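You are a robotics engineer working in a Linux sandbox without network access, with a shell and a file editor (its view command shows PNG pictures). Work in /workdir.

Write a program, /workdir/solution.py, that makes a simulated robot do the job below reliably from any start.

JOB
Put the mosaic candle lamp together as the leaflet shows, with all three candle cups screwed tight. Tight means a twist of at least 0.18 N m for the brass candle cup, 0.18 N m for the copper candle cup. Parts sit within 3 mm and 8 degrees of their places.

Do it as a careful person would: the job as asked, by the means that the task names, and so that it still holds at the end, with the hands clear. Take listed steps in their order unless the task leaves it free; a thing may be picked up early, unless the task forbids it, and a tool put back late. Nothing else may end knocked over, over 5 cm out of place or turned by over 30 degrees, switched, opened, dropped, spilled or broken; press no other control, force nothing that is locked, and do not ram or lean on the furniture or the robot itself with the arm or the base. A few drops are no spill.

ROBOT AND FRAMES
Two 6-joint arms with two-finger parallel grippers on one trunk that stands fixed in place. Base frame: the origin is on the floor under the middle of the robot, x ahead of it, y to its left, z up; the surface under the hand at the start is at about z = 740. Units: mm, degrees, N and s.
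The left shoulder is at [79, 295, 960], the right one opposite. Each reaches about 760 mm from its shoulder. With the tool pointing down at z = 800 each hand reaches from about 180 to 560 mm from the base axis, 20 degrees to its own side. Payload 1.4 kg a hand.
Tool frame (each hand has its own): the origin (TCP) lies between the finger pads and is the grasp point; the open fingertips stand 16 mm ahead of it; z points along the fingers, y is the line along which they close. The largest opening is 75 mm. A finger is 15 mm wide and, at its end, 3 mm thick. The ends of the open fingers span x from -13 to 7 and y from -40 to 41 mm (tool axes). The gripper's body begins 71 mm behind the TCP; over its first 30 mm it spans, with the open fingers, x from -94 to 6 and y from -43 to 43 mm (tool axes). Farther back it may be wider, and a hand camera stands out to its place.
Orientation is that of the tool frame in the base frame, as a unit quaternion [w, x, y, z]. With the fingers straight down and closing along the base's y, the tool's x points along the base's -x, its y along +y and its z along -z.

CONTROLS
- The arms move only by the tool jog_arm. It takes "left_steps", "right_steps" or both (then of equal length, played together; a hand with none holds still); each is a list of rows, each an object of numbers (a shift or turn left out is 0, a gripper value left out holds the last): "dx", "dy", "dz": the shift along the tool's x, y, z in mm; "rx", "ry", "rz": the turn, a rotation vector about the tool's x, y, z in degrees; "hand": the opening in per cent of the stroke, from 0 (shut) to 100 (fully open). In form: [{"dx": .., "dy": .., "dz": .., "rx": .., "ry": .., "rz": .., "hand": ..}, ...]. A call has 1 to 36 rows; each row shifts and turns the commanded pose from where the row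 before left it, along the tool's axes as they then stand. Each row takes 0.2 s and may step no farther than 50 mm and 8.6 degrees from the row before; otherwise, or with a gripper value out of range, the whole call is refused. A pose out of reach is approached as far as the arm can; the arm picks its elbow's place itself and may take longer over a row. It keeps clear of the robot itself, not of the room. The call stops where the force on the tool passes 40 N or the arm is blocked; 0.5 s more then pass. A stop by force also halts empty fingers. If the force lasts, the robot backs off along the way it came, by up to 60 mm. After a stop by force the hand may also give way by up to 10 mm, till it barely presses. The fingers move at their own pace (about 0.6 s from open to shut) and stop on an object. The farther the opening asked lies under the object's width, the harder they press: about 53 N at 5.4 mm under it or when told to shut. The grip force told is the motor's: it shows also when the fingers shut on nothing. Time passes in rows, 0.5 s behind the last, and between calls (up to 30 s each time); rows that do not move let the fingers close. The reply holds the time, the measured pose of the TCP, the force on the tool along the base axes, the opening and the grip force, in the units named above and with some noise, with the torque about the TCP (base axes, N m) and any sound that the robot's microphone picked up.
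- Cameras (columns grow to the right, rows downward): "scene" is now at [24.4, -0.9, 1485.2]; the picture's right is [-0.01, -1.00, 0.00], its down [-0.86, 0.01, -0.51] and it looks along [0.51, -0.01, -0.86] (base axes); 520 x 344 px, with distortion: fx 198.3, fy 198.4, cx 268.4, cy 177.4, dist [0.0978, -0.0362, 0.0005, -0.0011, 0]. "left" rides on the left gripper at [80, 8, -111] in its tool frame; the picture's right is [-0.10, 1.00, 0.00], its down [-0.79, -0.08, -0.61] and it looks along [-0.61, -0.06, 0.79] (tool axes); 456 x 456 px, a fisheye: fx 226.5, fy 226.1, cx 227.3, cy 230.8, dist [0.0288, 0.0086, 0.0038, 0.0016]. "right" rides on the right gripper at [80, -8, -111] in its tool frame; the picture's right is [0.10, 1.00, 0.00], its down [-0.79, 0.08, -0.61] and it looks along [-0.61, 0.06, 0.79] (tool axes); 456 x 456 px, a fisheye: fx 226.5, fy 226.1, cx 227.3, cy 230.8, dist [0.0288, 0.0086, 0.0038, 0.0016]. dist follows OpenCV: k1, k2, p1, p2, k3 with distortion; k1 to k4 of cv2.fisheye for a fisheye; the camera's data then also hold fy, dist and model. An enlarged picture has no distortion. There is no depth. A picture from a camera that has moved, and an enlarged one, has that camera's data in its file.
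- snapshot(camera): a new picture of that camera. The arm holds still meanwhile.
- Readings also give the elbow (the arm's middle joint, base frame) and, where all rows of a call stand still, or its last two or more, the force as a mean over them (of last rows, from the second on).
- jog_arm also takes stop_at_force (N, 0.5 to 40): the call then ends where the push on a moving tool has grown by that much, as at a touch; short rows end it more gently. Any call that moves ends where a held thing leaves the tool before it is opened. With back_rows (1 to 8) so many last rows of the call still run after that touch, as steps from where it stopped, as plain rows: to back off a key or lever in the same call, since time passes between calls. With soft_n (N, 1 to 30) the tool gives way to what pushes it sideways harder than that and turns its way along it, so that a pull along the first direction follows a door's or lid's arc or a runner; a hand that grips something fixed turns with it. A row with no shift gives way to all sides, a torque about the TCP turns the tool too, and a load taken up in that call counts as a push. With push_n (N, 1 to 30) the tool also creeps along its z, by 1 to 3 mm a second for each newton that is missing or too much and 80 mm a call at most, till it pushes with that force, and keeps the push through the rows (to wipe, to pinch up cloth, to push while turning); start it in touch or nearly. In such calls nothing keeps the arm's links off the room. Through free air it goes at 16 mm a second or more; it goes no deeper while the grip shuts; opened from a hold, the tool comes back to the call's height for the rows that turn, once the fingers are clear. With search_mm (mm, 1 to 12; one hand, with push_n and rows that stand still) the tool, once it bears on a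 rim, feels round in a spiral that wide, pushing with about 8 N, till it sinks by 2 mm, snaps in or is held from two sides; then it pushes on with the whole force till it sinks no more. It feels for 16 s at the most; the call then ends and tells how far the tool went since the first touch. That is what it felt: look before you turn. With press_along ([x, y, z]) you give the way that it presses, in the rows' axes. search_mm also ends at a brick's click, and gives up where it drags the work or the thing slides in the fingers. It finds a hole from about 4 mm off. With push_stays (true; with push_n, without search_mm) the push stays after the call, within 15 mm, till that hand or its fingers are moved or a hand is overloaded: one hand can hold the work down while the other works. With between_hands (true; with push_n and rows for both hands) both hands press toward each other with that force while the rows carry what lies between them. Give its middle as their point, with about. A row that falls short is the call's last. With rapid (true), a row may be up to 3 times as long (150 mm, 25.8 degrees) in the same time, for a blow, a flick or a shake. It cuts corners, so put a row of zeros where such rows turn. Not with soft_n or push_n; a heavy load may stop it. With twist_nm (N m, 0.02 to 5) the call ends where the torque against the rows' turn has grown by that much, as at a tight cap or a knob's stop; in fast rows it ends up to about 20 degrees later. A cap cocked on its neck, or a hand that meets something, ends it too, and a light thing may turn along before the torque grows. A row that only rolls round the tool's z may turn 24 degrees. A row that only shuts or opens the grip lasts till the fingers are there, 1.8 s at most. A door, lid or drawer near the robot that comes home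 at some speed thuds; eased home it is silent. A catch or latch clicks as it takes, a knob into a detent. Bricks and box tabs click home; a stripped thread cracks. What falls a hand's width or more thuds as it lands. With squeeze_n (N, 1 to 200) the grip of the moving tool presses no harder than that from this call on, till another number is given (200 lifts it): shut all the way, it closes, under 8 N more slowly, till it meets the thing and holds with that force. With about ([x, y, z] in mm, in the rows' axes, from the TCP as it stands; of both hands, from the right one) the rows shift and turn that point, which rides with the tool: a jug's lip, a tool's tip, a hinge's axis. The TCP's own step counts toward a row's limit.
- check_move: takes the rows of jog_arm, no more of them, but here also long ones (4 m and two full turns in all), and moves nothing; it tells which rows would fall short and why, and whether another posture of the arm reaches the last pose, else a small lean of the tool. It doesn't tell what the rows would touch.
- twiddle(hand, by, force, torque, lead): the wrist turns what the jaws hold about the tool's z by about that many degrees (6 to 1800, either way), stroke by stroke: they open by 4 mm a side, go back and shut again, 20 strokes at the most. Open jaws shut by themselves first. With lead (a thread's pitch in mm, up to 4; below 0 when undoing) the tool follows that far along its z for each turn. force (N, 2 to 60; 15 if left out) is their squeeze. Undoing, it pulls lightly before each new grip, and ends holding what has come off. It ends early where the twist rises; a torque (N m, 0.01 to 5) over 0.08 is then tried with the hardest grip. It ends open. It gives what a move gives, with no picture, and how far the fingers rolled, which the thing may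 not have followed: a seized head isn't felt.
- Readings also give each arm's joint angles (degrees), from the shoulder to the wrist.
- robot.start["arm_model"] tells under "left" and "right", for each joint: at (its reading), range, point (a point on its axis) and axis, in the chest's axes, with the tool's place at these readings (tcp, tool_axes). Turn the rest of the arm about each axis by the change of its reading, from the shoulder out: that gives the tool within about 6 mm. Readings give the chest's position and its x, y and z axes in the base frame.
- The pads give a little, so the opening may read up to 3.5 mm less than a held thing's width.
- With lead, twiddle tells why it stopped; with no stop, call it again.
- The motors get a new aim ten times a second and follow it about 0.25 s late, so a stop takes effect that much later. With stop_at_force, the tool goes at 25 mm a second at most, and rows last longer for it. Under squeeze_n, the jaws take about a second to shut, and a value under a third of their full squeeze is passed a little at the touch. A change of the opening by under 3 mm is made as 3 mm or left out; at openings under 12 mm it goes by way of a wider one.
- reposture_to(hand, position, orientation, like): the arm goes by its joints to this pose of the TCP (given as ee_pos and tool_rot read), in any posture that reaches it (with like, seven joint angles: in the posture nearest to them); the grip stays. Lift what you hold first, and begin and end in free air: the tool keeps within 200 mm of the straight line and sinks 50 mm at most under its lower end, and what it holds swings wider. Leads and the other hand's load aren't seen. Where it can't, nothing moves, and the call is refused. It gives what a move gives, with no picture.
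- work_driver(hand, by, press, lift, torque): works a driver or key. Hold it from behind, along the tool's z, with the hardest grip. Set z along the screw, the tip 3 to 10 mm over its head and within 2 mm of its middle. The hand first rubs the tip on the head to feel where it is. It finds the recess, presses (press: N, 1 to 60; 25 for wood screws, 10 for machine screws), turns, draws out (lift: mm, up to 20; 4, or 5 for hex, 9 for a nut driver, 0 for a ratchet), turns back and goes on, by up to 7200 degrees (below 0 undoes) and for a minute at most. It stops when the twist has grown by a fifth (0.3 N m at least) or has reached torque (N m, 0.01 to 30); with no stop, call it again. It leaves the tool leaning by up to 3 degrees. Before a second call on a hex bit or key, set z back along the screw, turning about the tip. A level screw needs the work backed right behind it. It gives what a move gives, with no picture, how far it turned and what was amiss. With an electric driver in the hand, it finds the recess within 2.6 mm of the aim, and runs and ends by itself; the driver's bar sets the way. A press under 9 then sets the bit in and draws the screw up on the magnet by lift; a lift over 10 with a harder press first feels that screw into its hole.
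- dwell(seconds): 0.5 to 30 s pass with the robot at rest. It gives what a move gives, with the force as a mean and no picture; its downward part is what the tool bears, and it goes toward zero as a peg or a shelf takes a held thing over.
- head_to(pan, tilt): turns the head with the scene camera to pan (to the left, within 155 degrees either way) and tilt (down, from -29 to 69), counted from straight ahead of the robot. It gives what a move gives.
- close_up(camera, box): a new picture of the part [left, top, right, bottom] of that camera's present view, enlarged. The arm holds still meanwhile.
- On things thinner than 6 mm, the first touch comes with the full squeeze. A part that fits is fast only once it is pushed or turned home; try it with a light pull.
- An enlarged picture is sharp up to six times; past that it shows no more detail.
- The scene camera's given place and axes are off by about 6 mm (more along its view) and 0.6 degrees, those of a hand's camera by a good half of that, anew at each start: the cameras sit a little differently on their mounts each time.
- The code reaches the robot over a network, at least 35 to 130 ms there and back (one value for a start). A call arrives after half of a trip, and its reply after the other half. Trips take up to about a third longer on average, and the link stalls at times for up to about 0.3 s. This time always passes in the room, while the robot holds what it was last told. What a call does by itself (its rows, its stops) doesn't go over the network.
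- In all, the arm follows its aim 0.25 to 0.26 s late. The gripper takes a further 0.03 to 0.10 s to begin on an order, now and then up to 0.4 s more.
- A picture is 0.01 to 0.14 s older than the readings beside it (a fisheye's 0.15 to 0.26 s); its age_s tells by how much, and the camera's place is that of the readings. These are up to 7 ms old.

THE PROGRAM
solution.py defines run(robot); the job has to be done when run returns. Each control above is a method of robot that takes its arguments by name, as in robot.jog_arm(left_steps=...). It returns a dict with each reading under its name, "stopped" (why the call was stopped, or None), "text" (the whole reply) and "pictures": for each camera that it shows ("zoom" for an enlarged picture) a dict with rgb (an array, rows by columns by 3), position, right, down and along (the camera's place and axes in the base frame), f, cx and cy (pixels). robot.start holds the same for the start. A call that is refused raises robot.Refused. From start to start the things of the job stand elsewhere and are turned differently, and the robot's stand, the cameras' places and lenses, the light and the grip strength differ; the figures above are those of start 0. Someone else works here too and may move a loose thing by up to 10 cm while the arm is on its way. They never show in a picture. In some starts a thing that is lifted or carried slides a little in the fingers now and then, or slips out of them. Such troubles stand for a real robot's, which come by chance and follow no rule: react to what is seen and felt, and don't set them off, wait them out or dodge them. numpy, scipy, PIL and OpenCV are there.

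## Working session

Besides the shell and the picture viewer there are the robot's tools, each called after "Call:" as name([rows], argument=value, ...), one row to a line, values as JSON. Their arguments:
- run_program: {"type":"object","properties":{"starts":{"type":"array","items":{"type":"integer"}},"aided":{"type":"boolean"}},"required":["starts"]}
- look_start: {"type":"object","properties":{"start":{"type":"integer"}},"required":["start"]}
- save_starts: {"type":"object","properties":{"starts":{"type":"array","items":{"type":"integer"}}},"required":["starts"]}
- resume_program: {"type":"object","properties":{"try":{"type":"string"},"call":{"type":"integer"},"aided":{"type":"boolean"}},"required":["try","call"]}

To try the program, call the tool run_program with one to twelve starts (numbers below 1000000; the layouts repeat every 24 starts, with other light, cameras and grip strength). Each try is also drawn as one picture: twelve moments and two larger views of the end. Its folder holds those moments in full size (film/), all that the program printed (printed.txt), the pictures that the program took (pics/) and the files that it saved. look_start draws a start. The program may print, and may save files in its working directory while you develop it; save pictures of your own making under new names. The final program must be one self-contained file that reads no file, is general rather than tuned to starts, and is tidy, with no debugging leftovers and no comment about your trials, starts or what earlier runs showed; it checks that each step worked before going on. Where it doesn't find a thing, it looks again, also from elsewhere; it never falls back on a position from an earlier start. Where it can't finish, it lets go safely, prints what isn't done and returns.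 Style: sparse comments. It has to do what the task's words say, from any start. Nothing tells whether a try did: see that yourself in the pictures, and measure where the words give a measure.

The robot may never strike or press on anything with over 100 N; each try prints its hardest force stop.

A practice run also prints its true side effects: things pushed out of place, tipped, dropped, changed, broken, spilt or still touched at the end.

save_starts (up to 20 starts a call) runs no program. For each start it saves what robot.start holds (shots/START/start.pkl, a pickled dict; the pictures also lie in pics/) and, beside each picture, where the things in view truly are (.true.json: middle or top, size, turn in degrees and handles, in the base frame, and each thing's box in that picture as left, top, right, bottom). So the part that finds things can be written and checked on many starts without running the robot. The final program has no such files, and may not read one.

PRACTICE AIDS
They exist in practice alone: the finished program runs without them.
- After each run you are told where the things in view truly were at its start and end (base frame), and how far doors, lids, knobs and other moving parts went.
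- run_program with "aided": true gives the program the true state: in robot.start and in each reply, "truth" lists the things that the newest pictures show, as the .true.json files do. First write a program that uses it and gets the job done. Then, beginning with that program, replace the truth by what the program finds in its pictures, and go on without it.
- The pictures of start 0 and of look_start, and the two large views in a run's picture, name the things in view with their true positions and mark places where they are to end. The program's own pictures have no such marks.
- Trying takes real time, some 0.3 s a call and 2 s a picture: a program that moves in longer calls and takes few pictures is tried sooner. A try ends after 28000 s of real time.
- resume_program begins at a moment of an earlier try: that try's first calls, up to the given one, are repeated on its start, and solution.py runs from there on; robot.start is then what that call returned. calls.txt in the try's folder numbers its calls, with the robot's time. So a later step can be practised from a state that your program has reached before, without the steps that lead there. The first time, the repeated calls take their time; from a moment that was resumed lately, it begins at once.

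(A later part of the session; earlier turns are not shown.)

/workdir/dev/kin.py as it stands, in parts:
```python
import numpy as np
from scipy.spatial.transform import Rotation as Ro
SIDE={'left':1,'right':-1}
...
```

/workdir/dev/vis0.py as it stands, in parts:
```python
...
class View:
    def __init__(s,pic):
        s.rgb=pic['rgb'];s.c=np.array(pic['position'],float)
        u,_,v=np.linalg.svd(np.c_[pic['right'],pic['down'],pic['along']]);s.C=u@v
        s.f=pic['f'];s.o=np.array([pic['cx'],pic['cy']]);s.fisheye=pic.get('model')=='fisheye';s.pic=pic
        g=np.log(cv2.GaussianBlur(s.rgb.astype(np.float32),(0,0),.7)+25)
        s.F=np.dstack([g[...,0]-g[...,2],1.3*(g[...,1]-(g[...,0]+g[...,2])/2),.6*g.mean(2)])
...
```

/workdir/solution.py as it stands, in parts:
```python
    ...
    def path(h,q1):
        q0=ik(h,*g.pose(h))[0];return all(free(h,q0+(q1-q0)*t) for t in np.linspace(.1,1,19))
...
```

```bash
mkdir -p /workdir/src; cd /workdir/src; cat > 10_base.py <<'E'
"""Assembles the mosaic candle lamp with two soft arms, guided by the cameras."""
import cv2
import numpy as np
from scipy.spatial.transform import Rotation

TABLE = 740.0
SIDE = {"left": 1, "right": -1}
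EX, EY, EZ = np.eye(3)
rad, deg, norm = np.radians, np.degrees, np.linalg.norm


class Trouble(Exception):
    """A step did not work; it may be tried again."""


# ---------------------------------------------------------------- poses (4 x 4)

def unit(v):
    return v / (norm(v, axis=-1, keepdims=True) + 1e-12)


def pose(p=(0, 0, 0), R=np.eye(3)):
    p, R = np.asarray(p, float), np.asarray(R, float)
    T = np.zeros(np.broadcast_shapes(p.shape[:-1], R.shape[:-2]) + (4, 4))
    T[..., :3, :3], T[..., :3, 3], T[..., 3, 3] = R, p, 1
    return T


def spin(axis, angle):
    """Turn about the x, y or z axis (0, 1, 2), in radians."""
    c, s = np.cos(angle), np.sin(angle)
    T = np.tile(np.eye(4), np.shape(angle) + (1, 1))
    i, j = (axis + 1) % 3, (axis + 2) % 3
    T[..., i, i], T[..., i, j], T[..., j, i], T[..., j, j] = c, -s, s, c
    return T


def inv(T):
    R = np.swapaxes(T[..., :3, :3], -1, -2)
    return pose(-(R @ T[..., :3, 3:])[..., 0], R)


def apply(T, X):
    return np.asarray(X, float) @ np.swapaxes(T[..., :3, :3], -1, -2) + (T[..., None, :3, 3] if T.ndim > 2 else T[:3, 3])


def rotvec(T):
    return Rotation.from_matrix(T[..., :3, :3]).as_rotvec()


def nudge(x, pivot):
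    """Motion that turns by x[3:] about the pivot and shifts by x[:3]."""
    R = Rotation.from_rotvec(x[3:]).as_matrix()
    return pose(pivot + x[:3] - R @ pivot, R)


def twist(T, pivot):
    return np.r_[apply(T, pivot) - pivot, rotvec(T)]


def between(A, B, t):
    t = np.asarray(t, float)[..., None]
    return pose(A[:3, 3] + t * (B - A)[:3, 3], A[:3, :3] @ Rotation.from_rotvec(t * rotvec(inv(A) @ B)).as_matrix())


def swing(a, b):
    """Shortest rotation vector from direction a to direction b."""
    return unit(np.cross(a, b)) * np.arccos(np.clip(a @ b, -1, 1))


def lean(T):
    return deg(np.arccos(np.clip(T[2, 2], -1, 1)))


def heading(v):
    return np.arctan2(v[..., 1], v[..., 0])


def wrap(a, period=2 * np.pi):
    return (a + period / 2) % period - period / 2


def up(z):
    return pose(np.multiply.outer(z, EZ))


# ---------------------------------------------------------------- arm kinematics

Q_LOW, Q_HIGH = rad([-148, -88, 2, -88, 2, -118]), rad([173, 118, 175, 88, 178, 118])
UPPER_ARM, FOREARM, ELBOW_BEND = 264.0, np.hypot(245, 60), np.arctan2(60, 245)
TOOL = pose([166.3, 0, -44]) @ spin(1, np.pi / 2)
DOWN = spin(1, np.pi)


def shoulder(side):
    return np.array([60.0, 300 * side, 960])


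def frames(side, q):
    """Frames of the six joints, then of the tool."""
    F = [pose(shoulder(side)) @ spin(2, -side * q[..., 0])]
    for offset, axis, angle in (([20, 0, 0], 1, q[..., 1]), ([0, 0, UPPER_ARM], 1, q[..., 2] - np.pi / 2),
                                ([245, 0, 60], 1, q[..., 3]), ([74, 0, 0], 2, side * (q[..., 4] - np.pi / 2)),
                                ([0, 0, 0], 0, -side * q[..., 5])):
        F.append(F[-1] @ pose(offset) @ spin(axis, angle))
    return F + [F[-1] @ TOOL]


def joints(side, T):
    """Joint angles for tool poses, and the room left to the nearest limit in degrees."""
    x, y, z = (T[..., :3, k] for k in range(3))
    w = T[..., :3, 3] - 44 * x - 166.3 * z - shoulder(side)
    pan = heading(w)
    c, s = np.cos(pan), np.sin(pan)
    pitch = np.arctan2(-z[..., 2], z[..., 0] * c + z[..., 1] * s)
    yaw = np.arcsin(np.clip(z[..., 1] * c - z[..., 0] * s, -1, 1))
    out, high = np.hypot(w[..., 0], w[..., 1]) - 20 - 74 * np.cos(pitch), w[..., 2] + 74 * np.sin(pitch)
    cos = (out ** 2 + high ** 2 - UPPER_ARM ** 2 - FOREARM ** 2) / (2 * UPPER_ARM * FOREARM)
    bend = np.arccos(np.clip(cos, -1, 1))
    lift = np.arctan2(out, high) - np.arctan2(FOREARM * np.sin(bend), UPPER_ARM + FOREARM * np.cos(bend))
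    top = np.stack([np.sin(pitch) * c, np.sin(pitch) * s, np.cos(pitch)], -1)
    roll = np.arctan2(-(y * top).sum(-1), -(x * top).sum(-1))
    elbow = bend + ELBOW_BEND
    q = np.stack([-side * pan, lift, elbow, pitch + np.pi / 2 - lift - elbow, np.pi / 2 + side * yaw, side * roll], -1)
    room = deg(np.minimum(q - Q_LOW, Q_HIGH - q).min(-1))
    return q, np.minimum(room, np.minimum(deg(bend) - 10, 25 + 100 * (1 - cos)) - 1000 * np.maximum(cos - 1, 0))


def aimed(yaw, tilt):
    """Tool attitude: fingers down, then swung toward the heading yaw by tilt."""
    return spin(2, yaw) @ spin(1, -tilt) @ DOWN
E
cat > 20_shapes.py <<'E'


# ---------------------------------------------------------------- shapes

class Lathe:
    """Turned part. The outline runs anticlockwise in (radius, height, mark); a mark of 1 is a
    ring that shows, 0 shows only on the silhouette, -1 is never relied on."""

    def __init__(self, *outline):
        outline = np.array(outline, float)
        self.P, self.mark = outline[:, :2], outline[:, 2]
        step = np.roll(self.P, -1, 0) - self.P
        self.length, self.normal = norm(step, axis=1), unit(step[:, ::-1] * [1, -1])
        (_, z0), (r, z1) = self.P.min(0), self.P.max(0)
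        self.low, self.high = np.array([-r, -r, z0]), np.array([r, r, z1])
        grid = np.zeros((int((z1 - z0) * 5) + 12, int(r * 5) + 12), np.uint8)
        cv2.fillPoly(grid, [np.round((self.P - [0, z0 - 1]) * 80).astype(np.int32)], 1, shift=4)
        self.grid = cv2.erode(grid, np.ones((3, 3), np.uint8)) > 0

    def inside(self, X):
        i = ((X[..., 2] - self.low[2] + 1) * 5 + .5).astype(int).clip(0, self.grid.shape[0] - 1)
        j = (np.hypot(X[..., 0], X[..., 1]) * 5 + .5).astype(int).clip(0, self.grid.shape[1] - 1)
        return self.grid[i, j]

    def edges(self, eye, step):
        """Points and tangents of the rings and silhouette lines seen from the eye."""
        away, toward = np.hypot(eye[0], eye[1]) + 1e-9, heading(eye)
        out = [np.zeros((0, 6))]
        for i, (r, z) in enumerate(self.P):
            n, m, j = self.normal[i], self.normal[i - 1], (i + 1) % len(self.P)
            if r > 1 and self.mark[i] >= 0:
                a = np.linspace(0, 2 * np.pi, max(16, int(2 * np.pi * r / step)), endpoint=False)
                u = away * np.cos(a - toward) - r
                f, g = n[0] * u + n[1] * (eye[2] - z) > 0, m[0] * u + m[1] * (eye[2] - z) > 0
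                a = a[f | g if self.mark[i] else f ^ g]
                out.append(np.c_[r * np.cos(a), r * np.sin(a), 0 * a + z, -np.sin(a), np.cos(a), 0 * a])
            if n[0] > .05 and max(self.mark[i], self.mark[j]) >= 0:
                cos = (r - n[1] * (eye[2] - z) / n[0]) / away
                count = int(self.length[i] / step + .5)
                if abs(cos) < .97 and count:
                    rr, zz = (self.P[i] + np.outer((np.arange(count) + .5) / count, self.P[j] - self.P[i])).T
                    for a in (toward + np.arccos(cos), toward - np.arccos(cos)):
                        along = [-n[1] * np.cos(a), -n[1] * np.sin(a), n[0]]
                        out.append(np.c_[rr * np.cos(a), rr * np.sin(a), zz, np.tile(along, (count, 1))])
        return np.vstack(out)


class Block:
    """Box, maybe with a square hole down its middle; axes names the directions of its useful edges."""

    def __init__(self, low, high, hole=0, axes=(0, 1, 2)):
        self.low, self.high, self.hole, self.axes = np.array(low, float), np.array(high, float), hole, axes

    def inside(self, X):
        solid = ((X > self.low + .25) & (X < self.high - .25)).all(-1)
        return solid & (np.abs(X[..., :2]).max(-1) > self.hole + .25) if self.hole else solid

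    def edges(self, eye, step):
        boxes = [(self.low, self.high, self.axes)]
        if self.hole:
            boxes.append((np.r_[-self.hole, -self.hole, self.high[2]], np.r_[self.hole, self.hole, self.high[2]], (0, 1)))
        out = []
        for low, high, axes in boxes:
            for k in axes:
                i, j = (k + 1) % 3, (k + 2) % 3
                count = max(2, int((high - low)[k] / step))
                for a in {low[i], high[i]}:
                    for b in {low[j], high[j]}:
                        line = np.zeros((count, 6))
                        line[:, i], line[:, j], line[:, 3 + k] = a, b, 1
                        line[:, k] = np.linspace(low[k] + 1, high[k] - 1, count)
                        out.append(line)
        return np.vstack(out)


def hides(shape, X, eye):
    """Which points lie behind the shape, both in the shape's frame."""
    d = unit(eye - X) + 1e-9
    a, b = (shape.low - X) / d, (shape.high - X) / d
    near, far = np.maximum(np.minimum(a, b).max(1), .5), np.minimum(np.maximum(a, b).min(1), norm(eye - X, axis=1))
    hit = far > near
    t = near[hit, None] + (far - near)[hit, None] * np.linspace(0, 1, 48)
    hit[hit] = shape.inside(X[hit, None] + d[hit, None] * t[..., None]).any(1)
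    return hit


ARM_REACH = 95.0
HERE = np.eye(4)
BAR_END = Lathe((0, 0, 0), (16, 0, 0), (16, 11, 0), (15.3, 12, 1), (0, 12, 0))
STUD = Lathe((0, 12, -1), (4, 12, 0), (4, 15, 0), (2.8, 15, -1), (2.8, 24, 0), (2.2, 25, 1), (0, 25, 0))
FOOT_BASE = Lathe((0, 0, 0), (72, 0, 0), (72, 7, 0), (68, 11.5, 0), (45, 19, 0), (22, 25, 0), (22, 30, 1), (0, 30, 0))
ROD_SQUARE = Block((-4, -4, 30), (4, 4, 112), axes=(2,))
ROD_ROUND = Lathe((0, 112, -1), (3.6, 112, 0), (3.6, 163, 0), (2.8, 163, -1), (2.8, 172, 0), (2.2, 173, 1), (0, 173, 0))
SHAPES = {
    "foot": [(FOOT_BASE, HERE), (ROD_SQUARE, HERE), (ROD_ROUND, HERE)],
    "bell": [(Lathe((6, 0, 1), (21, 0, 0), (21, 7, 0), (21.8, 8.5, 0), (21, 9.3, 1), (13.5, 18.5, 0), (14, 26, 1), (6, 26, 1)), HERE)],
    "ball": [(Lathe((6, 0, 1), (13, 0, 0), (21.5, 8, 0), (22.7, 10.5, 1), (25, 16, 0), (25, 28, 0), (22.7, 33.5, 1), (21.5, 36, 1),
                    (13, 44, 1), (6, 44, 1)), HERE)],
    "bar": [(Block((-16, -16, 0), (16, 16, 12), hole=4.4), HERE)]
    + [(Block((x, -8, 0), (x + 65, 8, 10), axes=(0,)), HERE) for x in (-81, 16)]
    + [(shape, pose([x, 0, 0])) for x in (-ARM_REACH, ARM_REACH) for shape in (BAR_END, STUD)],
    "column": [(Lathe((4.2, 0, 1), (14, 0, 0), (14, 9, 1), (9.2, 14, 1), (9.2, 31, 0), (14, 36, 0), (14, 45, 1), (4.2, 45, 1)), HERE)],
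    "pan": [(Lathe((4.2, 0, 0), (29, 0, 0), (29.5, 10.5, 0), (30.1, 11.2, 0), (29.3, 12, 0), (27.2, 12, 0), (26.3, 2.5, -1), (4.2, 2.5, 1)), HERE)],
    "cup": [(Lathe((3.3, 0, 1), (13, 0, 1), (13, 30, 0), (14, 34, 1), (10, 34, 1), (10, 16, -1), (3.3, 16, -1)), HERE)],
    "candle": [(Lathe((0, 0, 0), (9.1, 0, 0), (9.1, 39.5, 0), (.7, 43.5, -1), (.7, 48, 0), (0, 48, 0)), HERE)],
    "shade": [(Lathe((21, 0, 0), (24, 0, 0), (24, 10, 0), (27.5, 21, 0), (30, 34, 0), (29.5, 44, 0), (27, 57, 0), (22.5, 72, 0),
                     (22.6, 80, 1), (18.3, 80, 1), (22, 40, -1)), HERE)],
}
E
cat > 30_vision.py <<'E'


# ---------------------------------------------------------------- fitting shapes to pictures

COLOUR_AXES = np.array([[1, 0, -1], [-.65, 1.3, -.65], [.2, .2, .2]], np.float32).T
FINGER = np.array([(x, y, z) for x, z, thick in ((6, 9, 3), (-6, 9, 3), (7, -10, 7), (7, -70, 27), (-94, -70, 27), (-40, -35, 14))
                   for y in (0, thick)], float)
HOUSING = np.array([(x, y, z) for x in (-94, 7) for y in (-60, 60) for z in (-70, -200)], float)


def sample(image, U):
    U = U.astype(np.float32)
    return cv2.remap(image, U[..., 0], U[..., 1], cv2.INTER_LINEAR, borderMode=cv2.BORDER_REPLICATE)


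def hull_planes(corners, margin):
    planes = ConvexHull(corners).equations
    return planes[:, :3], planes[:, 3] - margin


class View:
    """A picture with its camera; screens are convex bodies (the own gripper) that hide what lies behind."""

    def __init__(self, picture, frame=HERE, screens=()):
        self.picture, self.rgb, self.screens = picture, picture["rgb"], screens
        u, _, v = np.linalg.svd(np.c_[picture["right"], picture["down"], picture["along"]])
        self.T = frame @ pose(picture["position"], u @ v)
        self.f, self.middle = picture["f"], np.array([picture["cx"], picture["cy"]])
        self.size = np.array(self.rgb.shape[1::-1])
        self.layers = {}

    @property
    def eye(self):
        return self.T[:3, 3]

    def layer(self, blur):
        if blur not in self.layers:
            self.layers[blur] = cv2.GaussianBlur(self.rgb.astype(np.float32), (0, 0), blur) @ COLOUR_AXES
        return self.layers[blur]

    def project(self, X):
        v = (X - self.eye) @ self.T[:3, :3]
        model, k = self.picture.get("model"), self.picture.get("dist")
        if model == "fisheye":
            a = np.arctan2(norm(v[..., :2], axis=-1), v[..., 2])[..., None]
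            flat = unit(v[..., :2]) * a * np.polyval([*k[::-1], 1], a * a)
        else:
            flat = v[..., :2] / np.maximum(v[..., 2:], 1)
            if model == "radial":
                flat = flat * np.polyval([k[1], k[0], 1], np.minimum((flat ** 2).sum(-1, keepdims=True), 2.6))
        return flat * [self.f, self.picture.get("fy", self.f)] + self.middle

    def shows(self, X, border=4):
        U = self.project(X)
        seen = ((U > border) & (U < self.size - border)).all(-1)
        if self.picture.get("model") == "fisheye":
            seen &= norm(U - self.middle, axis=-1) < 215
        for normals, offsets in self.screens:
            here, there = X @ normals.T + offsets, normals @ self.eye + offsets
            t = here / (here - there + 1e-12)
            enter = np.where(there < here, t, 0).max(1).clip(0)
            leave = np.where(there > here, t, 1).min(1).clip(max=1)
            seen &= enter >= leave
        return seen

    def probe(self, U, across, reach):
        """Distance to the likeliest edge along each normal, and how clear that edge is."""
        pace = max(1, round(reach / 8))
        k = np.arange(-np.ceil(reach / pace) - 2, np.ceil(reach / pace) + 3) * pace
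        line = U[:, None] + across[:, None] * k[:, None]
        along = across[:, None, ::-1] * [1, -1] * pace
        colour = sum(sample(self.layer(.8 * pace), line + along * w) for w in (-1.5, 0, 1.5)) / 3
        light = colour[..., 2].mean(1, keepdims=True) / .6 + 25
        slope, k = norm(colour[:, 2:] - colour[:, :-2], axis=2) / light, k[1:-1]
        peak = (slope[:, 1:-1] >= slope[:, 2:]) & (slope[:, 1:-1] > slope[:, :-2])
        score = np.minimum(slope[:, 1:-1], .3) * peak * np.exp(-1.4 * (k[1:-1] / reach) ** 2)
        i, j = np.arange(len(U)), score.argmax(1) + 1
        a, b, c = slope[i, j - 1], slope[i, j], slope[i, j + 1]
        offset = k[j] + pace * np.clip(.5 * (a - c) / np.minimum(a - 2 * b + c, -1e-9), -.5, .5)
        return offset, np.clip((b - .02) / .07, 0, 1) * (score.max(1) > 0)

    def slide(self, U, across, reach):
        """Shift of the whole outline, in pixels, that lays it best on the picture's edges."""
        pace = max(1, round(reach / 24))
        F = self.layer(.9 * pace)
        F = F / (cv2.blur(F[..., 2], (6 * pace + 1,) * 2)[..., None] / .6 + 25) * pace / 4
        pick = np.linspace(0, len(U) - 1, min(len(U), 200)).astype(int)
        k = np.arange(-(reach // pace), reach // pace + 1) * pace
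        shifts = np.stack(np.meshgrid(k, k), -1).reshape(-1, 2)
        gx, gy = (sample(cv2.Sobel(F, -1, *d), U[pick, None] + shifts) for d in ((1, 0), (0, 1)))
        mx, my = across[pick, 0, None, None], across[pick, 1, None, None]
        score = np.clip(norm(gx * mx + gy * my, axis=2) - norm(gx * my - gy * mx, axis=2), 0, .15).mean(0)
        return shifts[(score * (1 - .15 * (norm(shifts, axis=1) / max(reach, 1)) ** 2)).argmax()]


def solids(kind, T):
    return [(shape, T @ offset) for shape, offset in SHAPES[kind]]


def outline(view, bodies, others=(), border=4):
    """Edge points and tangents of the bodies that the view should show."""
    out = [np.zeros((0, 6))]
    for shape, T in bodies:
        eye = apply(inv(T), view.eye)
        middle = (shape.low + shape.high) / 2
        span = norm(shape.high - shape.low) / 2 * view.f / max(norm(eye - middle), 30)
        if (np.abs(view.project(apply(T, middle)) - view.size / 2) < view.size / 2 + 2 * span - min(border, 0)).all():
            E = shape.edges(eye, max(.7, 4.5 * norm(eye - middle) / view.f))
            out.append(np.c_[apply(T, E[:, :3]), E[:, 3:] @ T[:3, :3].T])
    E = np.vstack(out)
    E = E[view.shows(E[:, :3], border)]
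    for shape, T in [*bodies, *others]:
        back = inv(T)
        E = E[~hides(shape, apply(back, E[:, :3]), apply(back, view.eye))]
    return E


def imaged(view, E):
    U = view.project(E[:, :3])
    return U, unit((view.project(E[:, :3] + .1 * E[:, 3:]) - U)[:, ::-1] * [1, -1])


class Fit:
    """Rigid motion M that lays the bodies on the pictures' edges. The prior is the covariance of
    that motion about the pivot; search is how far off, in mm, the bodies may appear."""

    def __init__(self, views, bodies, pivot, prior, search=0, fixed=(), moving=(), start=HERE):
        self.M, self.pivot, self.match, self.count = start, np.asarray(pivot, float), 0.0, 0
        self.views, self.bodies, self.fixed, self.moving = views, bodies, fixed, moving
        self.prior = np.linalg.inv(prior if np.ndim(prior) == 2 else np.diag(np.square(prior, dtype=float)))
        self.info = np.zeros((6, 6))
        if search:
            self.jump(views[0], search)
        for stage in ((9, 6), (5, 4), (3, 3)):
            edges = [self.edges(view) for view in views]
            self.count = sum(map(len, edges))
            if self.count < 12:
                return
            for reach in stage:
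                self.step(edges, reach)

    def edges(self, view, border=4):
        moved = [[(shape, self.M @ T) for shape, T in group] for group in (self.bodies, self.moving)]
        E, back = outline(view, moved[0], [*moved[1], *self.fixed], border), inv(self.M)
        return np.c_[apply(back, E[:, :3]), E[:, 3:] @ back[:3, :3].T]

    def moved(self, E):
        return np.c_[apply(self.M, E[:, :3]), E[:, 3:] @ self.M[:3, :3].T]

    def jump(self, view, search):
        E = self.moved(self.edges(view, -20))
        if len(E) >= 12:
            scale = np.mean((E[:, :3] - view.eye) @ view.T[:3, 2]) / view.f
            self.M = pose(view.T[:3, :2] @ view.slide(*imaged(view, E), search / scale) * scale) @ self.M

    def step(self, edges, reach):
        centre, rows = apply(self.M, self.pivot), []
        for view, E in zip(self.views, edges):
            if len(E):
                E = self.moved(E)
                U, across = imaged(view, E)
                J = np.stack([((view.project(E[:, :3] + .01 * a) - U) * across).sum(1) * 100 for a in np.eye(3)], 1)
                rows.append(np.c_[J, np.cross(E[:, :3] - centre, J), np.c_[view.probe(U, across, reach)]])
        rows = np.vstack(rows)
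        J, offset, clear = rows[:, :6], rows[:, 6], rows[:, 7]
        x, done = np.zeros(6), twist(self.M, self.pivot)
        for width in (1, .6, .4, .4, .4):
            w = clear / (1 + ((offset - J @ x) / (reach * width)) ** 2) ** 2 * (1.5 / reach) ** 2
            self.info = J.T @ (J * w[:, None])
            x = np.linalg.solve(self.info + self.prior, J.T @ (w * offset) - self.prior @ done)
        self.M = nudge(x, centre) @ self.M
        self.match = float((clear * (np.abs(offset - J @ x) < 1.3)).mean())

    @property
    def cov(self):
        return np.linalg.inv(self.info + self.prior)


def gripper_screens(tool, gap):
    fingers = [(FINGER + [0, gap / 2, 0]) * [1, s, 1] for s in (1, -1)]
    return [hull_planes(apply(tool, corners), 1.2) for corners in (*fingers, HOUSING)]
E
sed -i 's/^from scipy.spatial.transform import Rotation/from scipy.spatial import ConvexHull\n&/' 10_base.py
cat > ../dev/lib.py <<'E'
import glob,pickle,os,sys
_src=''.join(open(f).read() for f in sorted(glob.glob('/workdir/src/*.py')))
open('/tmp/all_src.py','w').write(_src)
exec(compile(_src,'/tmp/all_src.py','exec'))
np.set_printoptions(precision=2,suppress=True,linewidth=170)
def kind_of(n): return [k for k in ('pan','ball','bell','column','cup','candle','shade','foot','bar') if k in n][0]
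def tool_of(r,h):
    w,x,y,z=r[h+'_tool_rot'];return pose(r[h+'_ee_pos'],Rotation.from_quat([x,y,z,w]).as_matrix())
def true_pose(t):
    k=kind_of(t['name']);T=pose([*t['centre'][:2],740.])@spin(2,rad(t['yaw']))
    return T
def draw(v,bodies,others=(),sc=2,im=None,col=(255,0,255)):
    if im is None: im=cv2.resize(v.rgb,None,fx=sc,fy=sc,interpolation=cv2.INTER_CUBIC)
    E=outline(v,bodies,others)
    for u in v.project(E[:,:3]): cv2.circle(im,tuple(np.round(((u+.5)*sc-.5)*16).astype(int)),16,col,-1,cv2.LINE_AA,4)
    return im
def moved(M,B): return [(s,M@T) for s,T in B]
def crop(im,u,n=640):
    x=int(np.clip(u[0]-n/2,0,max(0,im.shape[1]-n)));y=int(np.clip(u[1]-n/2,0,max(0,im.shape[0]-n)));return im[y:y+n,x:x+n]
def save(ims,f='/tmp/a.png',cols=3):
    h=max(i.shape[0] for i in ims);w=max(i.shape[1] for i in ims);W=np.zeros((h*((len(ims)+cols-1)//cols),w*min(cols,len(ims)),3),np.uint8)
    for k,i in enumerate(ims): W[k//cols*h:k//cols*h+i.shape[0],k%cols*w:k%cols*w+i.shape[1]]=i
    cv2.imwrite(f,W[...,::-1])
def load(run): return pickle.load(open(glob.glob(f'/workdir/runs/{run}*/log.pkl')[0],'rb'))
E
cd ../dev; cat > /tmp/t.py <<'E'
import sys; sys.path.insert(0,'/workdir/dev')
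from lib import *
L=load('005');V={}
for i,(n,k,r) in enumerate(L):
    if 'left_ee_pos' in r: last=r
    if n=='close_up' and k['camera']!='scene': V[i]=View(r['pictures']['zoom'],screens=gripper_screens(tool_of(last,k['camera']),75))
ims=[]
bar=pose([420,420,740])@spin(2,rad(169));foot=pose([365,64,740])@spin(2,rad(-66))
for ks,kd,T in (((30,31,32),'bar',bar),((37,38,39),'bar',bar),((20,),'foot',foot),((8,),'foot',foot),((15,),'foot',foot),((25,),'foot',foot)):
    B=solids(kd,T);f=Fit([V[ks[0]]],B,T[:3,3]+[0,0,100*(kd=='foot')],[10,10,10,.06,.06,.06],20,start=nudge(np.r_[0,0,0,-.02,.05,0],T[:3,3]+[0,0,100*(kd=='foot')]))
    for i in range(2): f=Fit([V[k] for k in ks],B,T[:3,3],[10,10,10,.06,.06,.06],start=f.M)
    print(ks,f.match,twist(f.M,T[:3,3])*[1,1,1,57,57,57])
    for k in ks[-2:]: ims.append(cv2.resize(draw(V[k],moved(f.M,B)),(640,640),interpolation=cv2.INTER_AREA))
save(ims,cols=3)
E
python3 /tmp/t.py
```

```text
(30, 31, 32) 0.4515252064243271 [ -3.13  -1.43 -19.59  -0.36  12.77  -0.71]
(37, 38, 39) 0.5189235666613151 [  3.49 -10.46   0.89  -0.41   1.36   0.61]
(20,) 0.7904513987195161 [-4.27 -1.65  2.24  0.69  2.47 -0.16]
(8,) 0.5937128053470091 [ -7.04 -11.91  -3.06   5.78   0.63   0.  ]
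(15,) 0.795194448108943 [ 0.14  2.2   0.78 -0.51  2.64 -0.51]
(25,) 0.49260655134467496 [  1.37  15.45 -17.64   1.83   3.12  -2.49]
```

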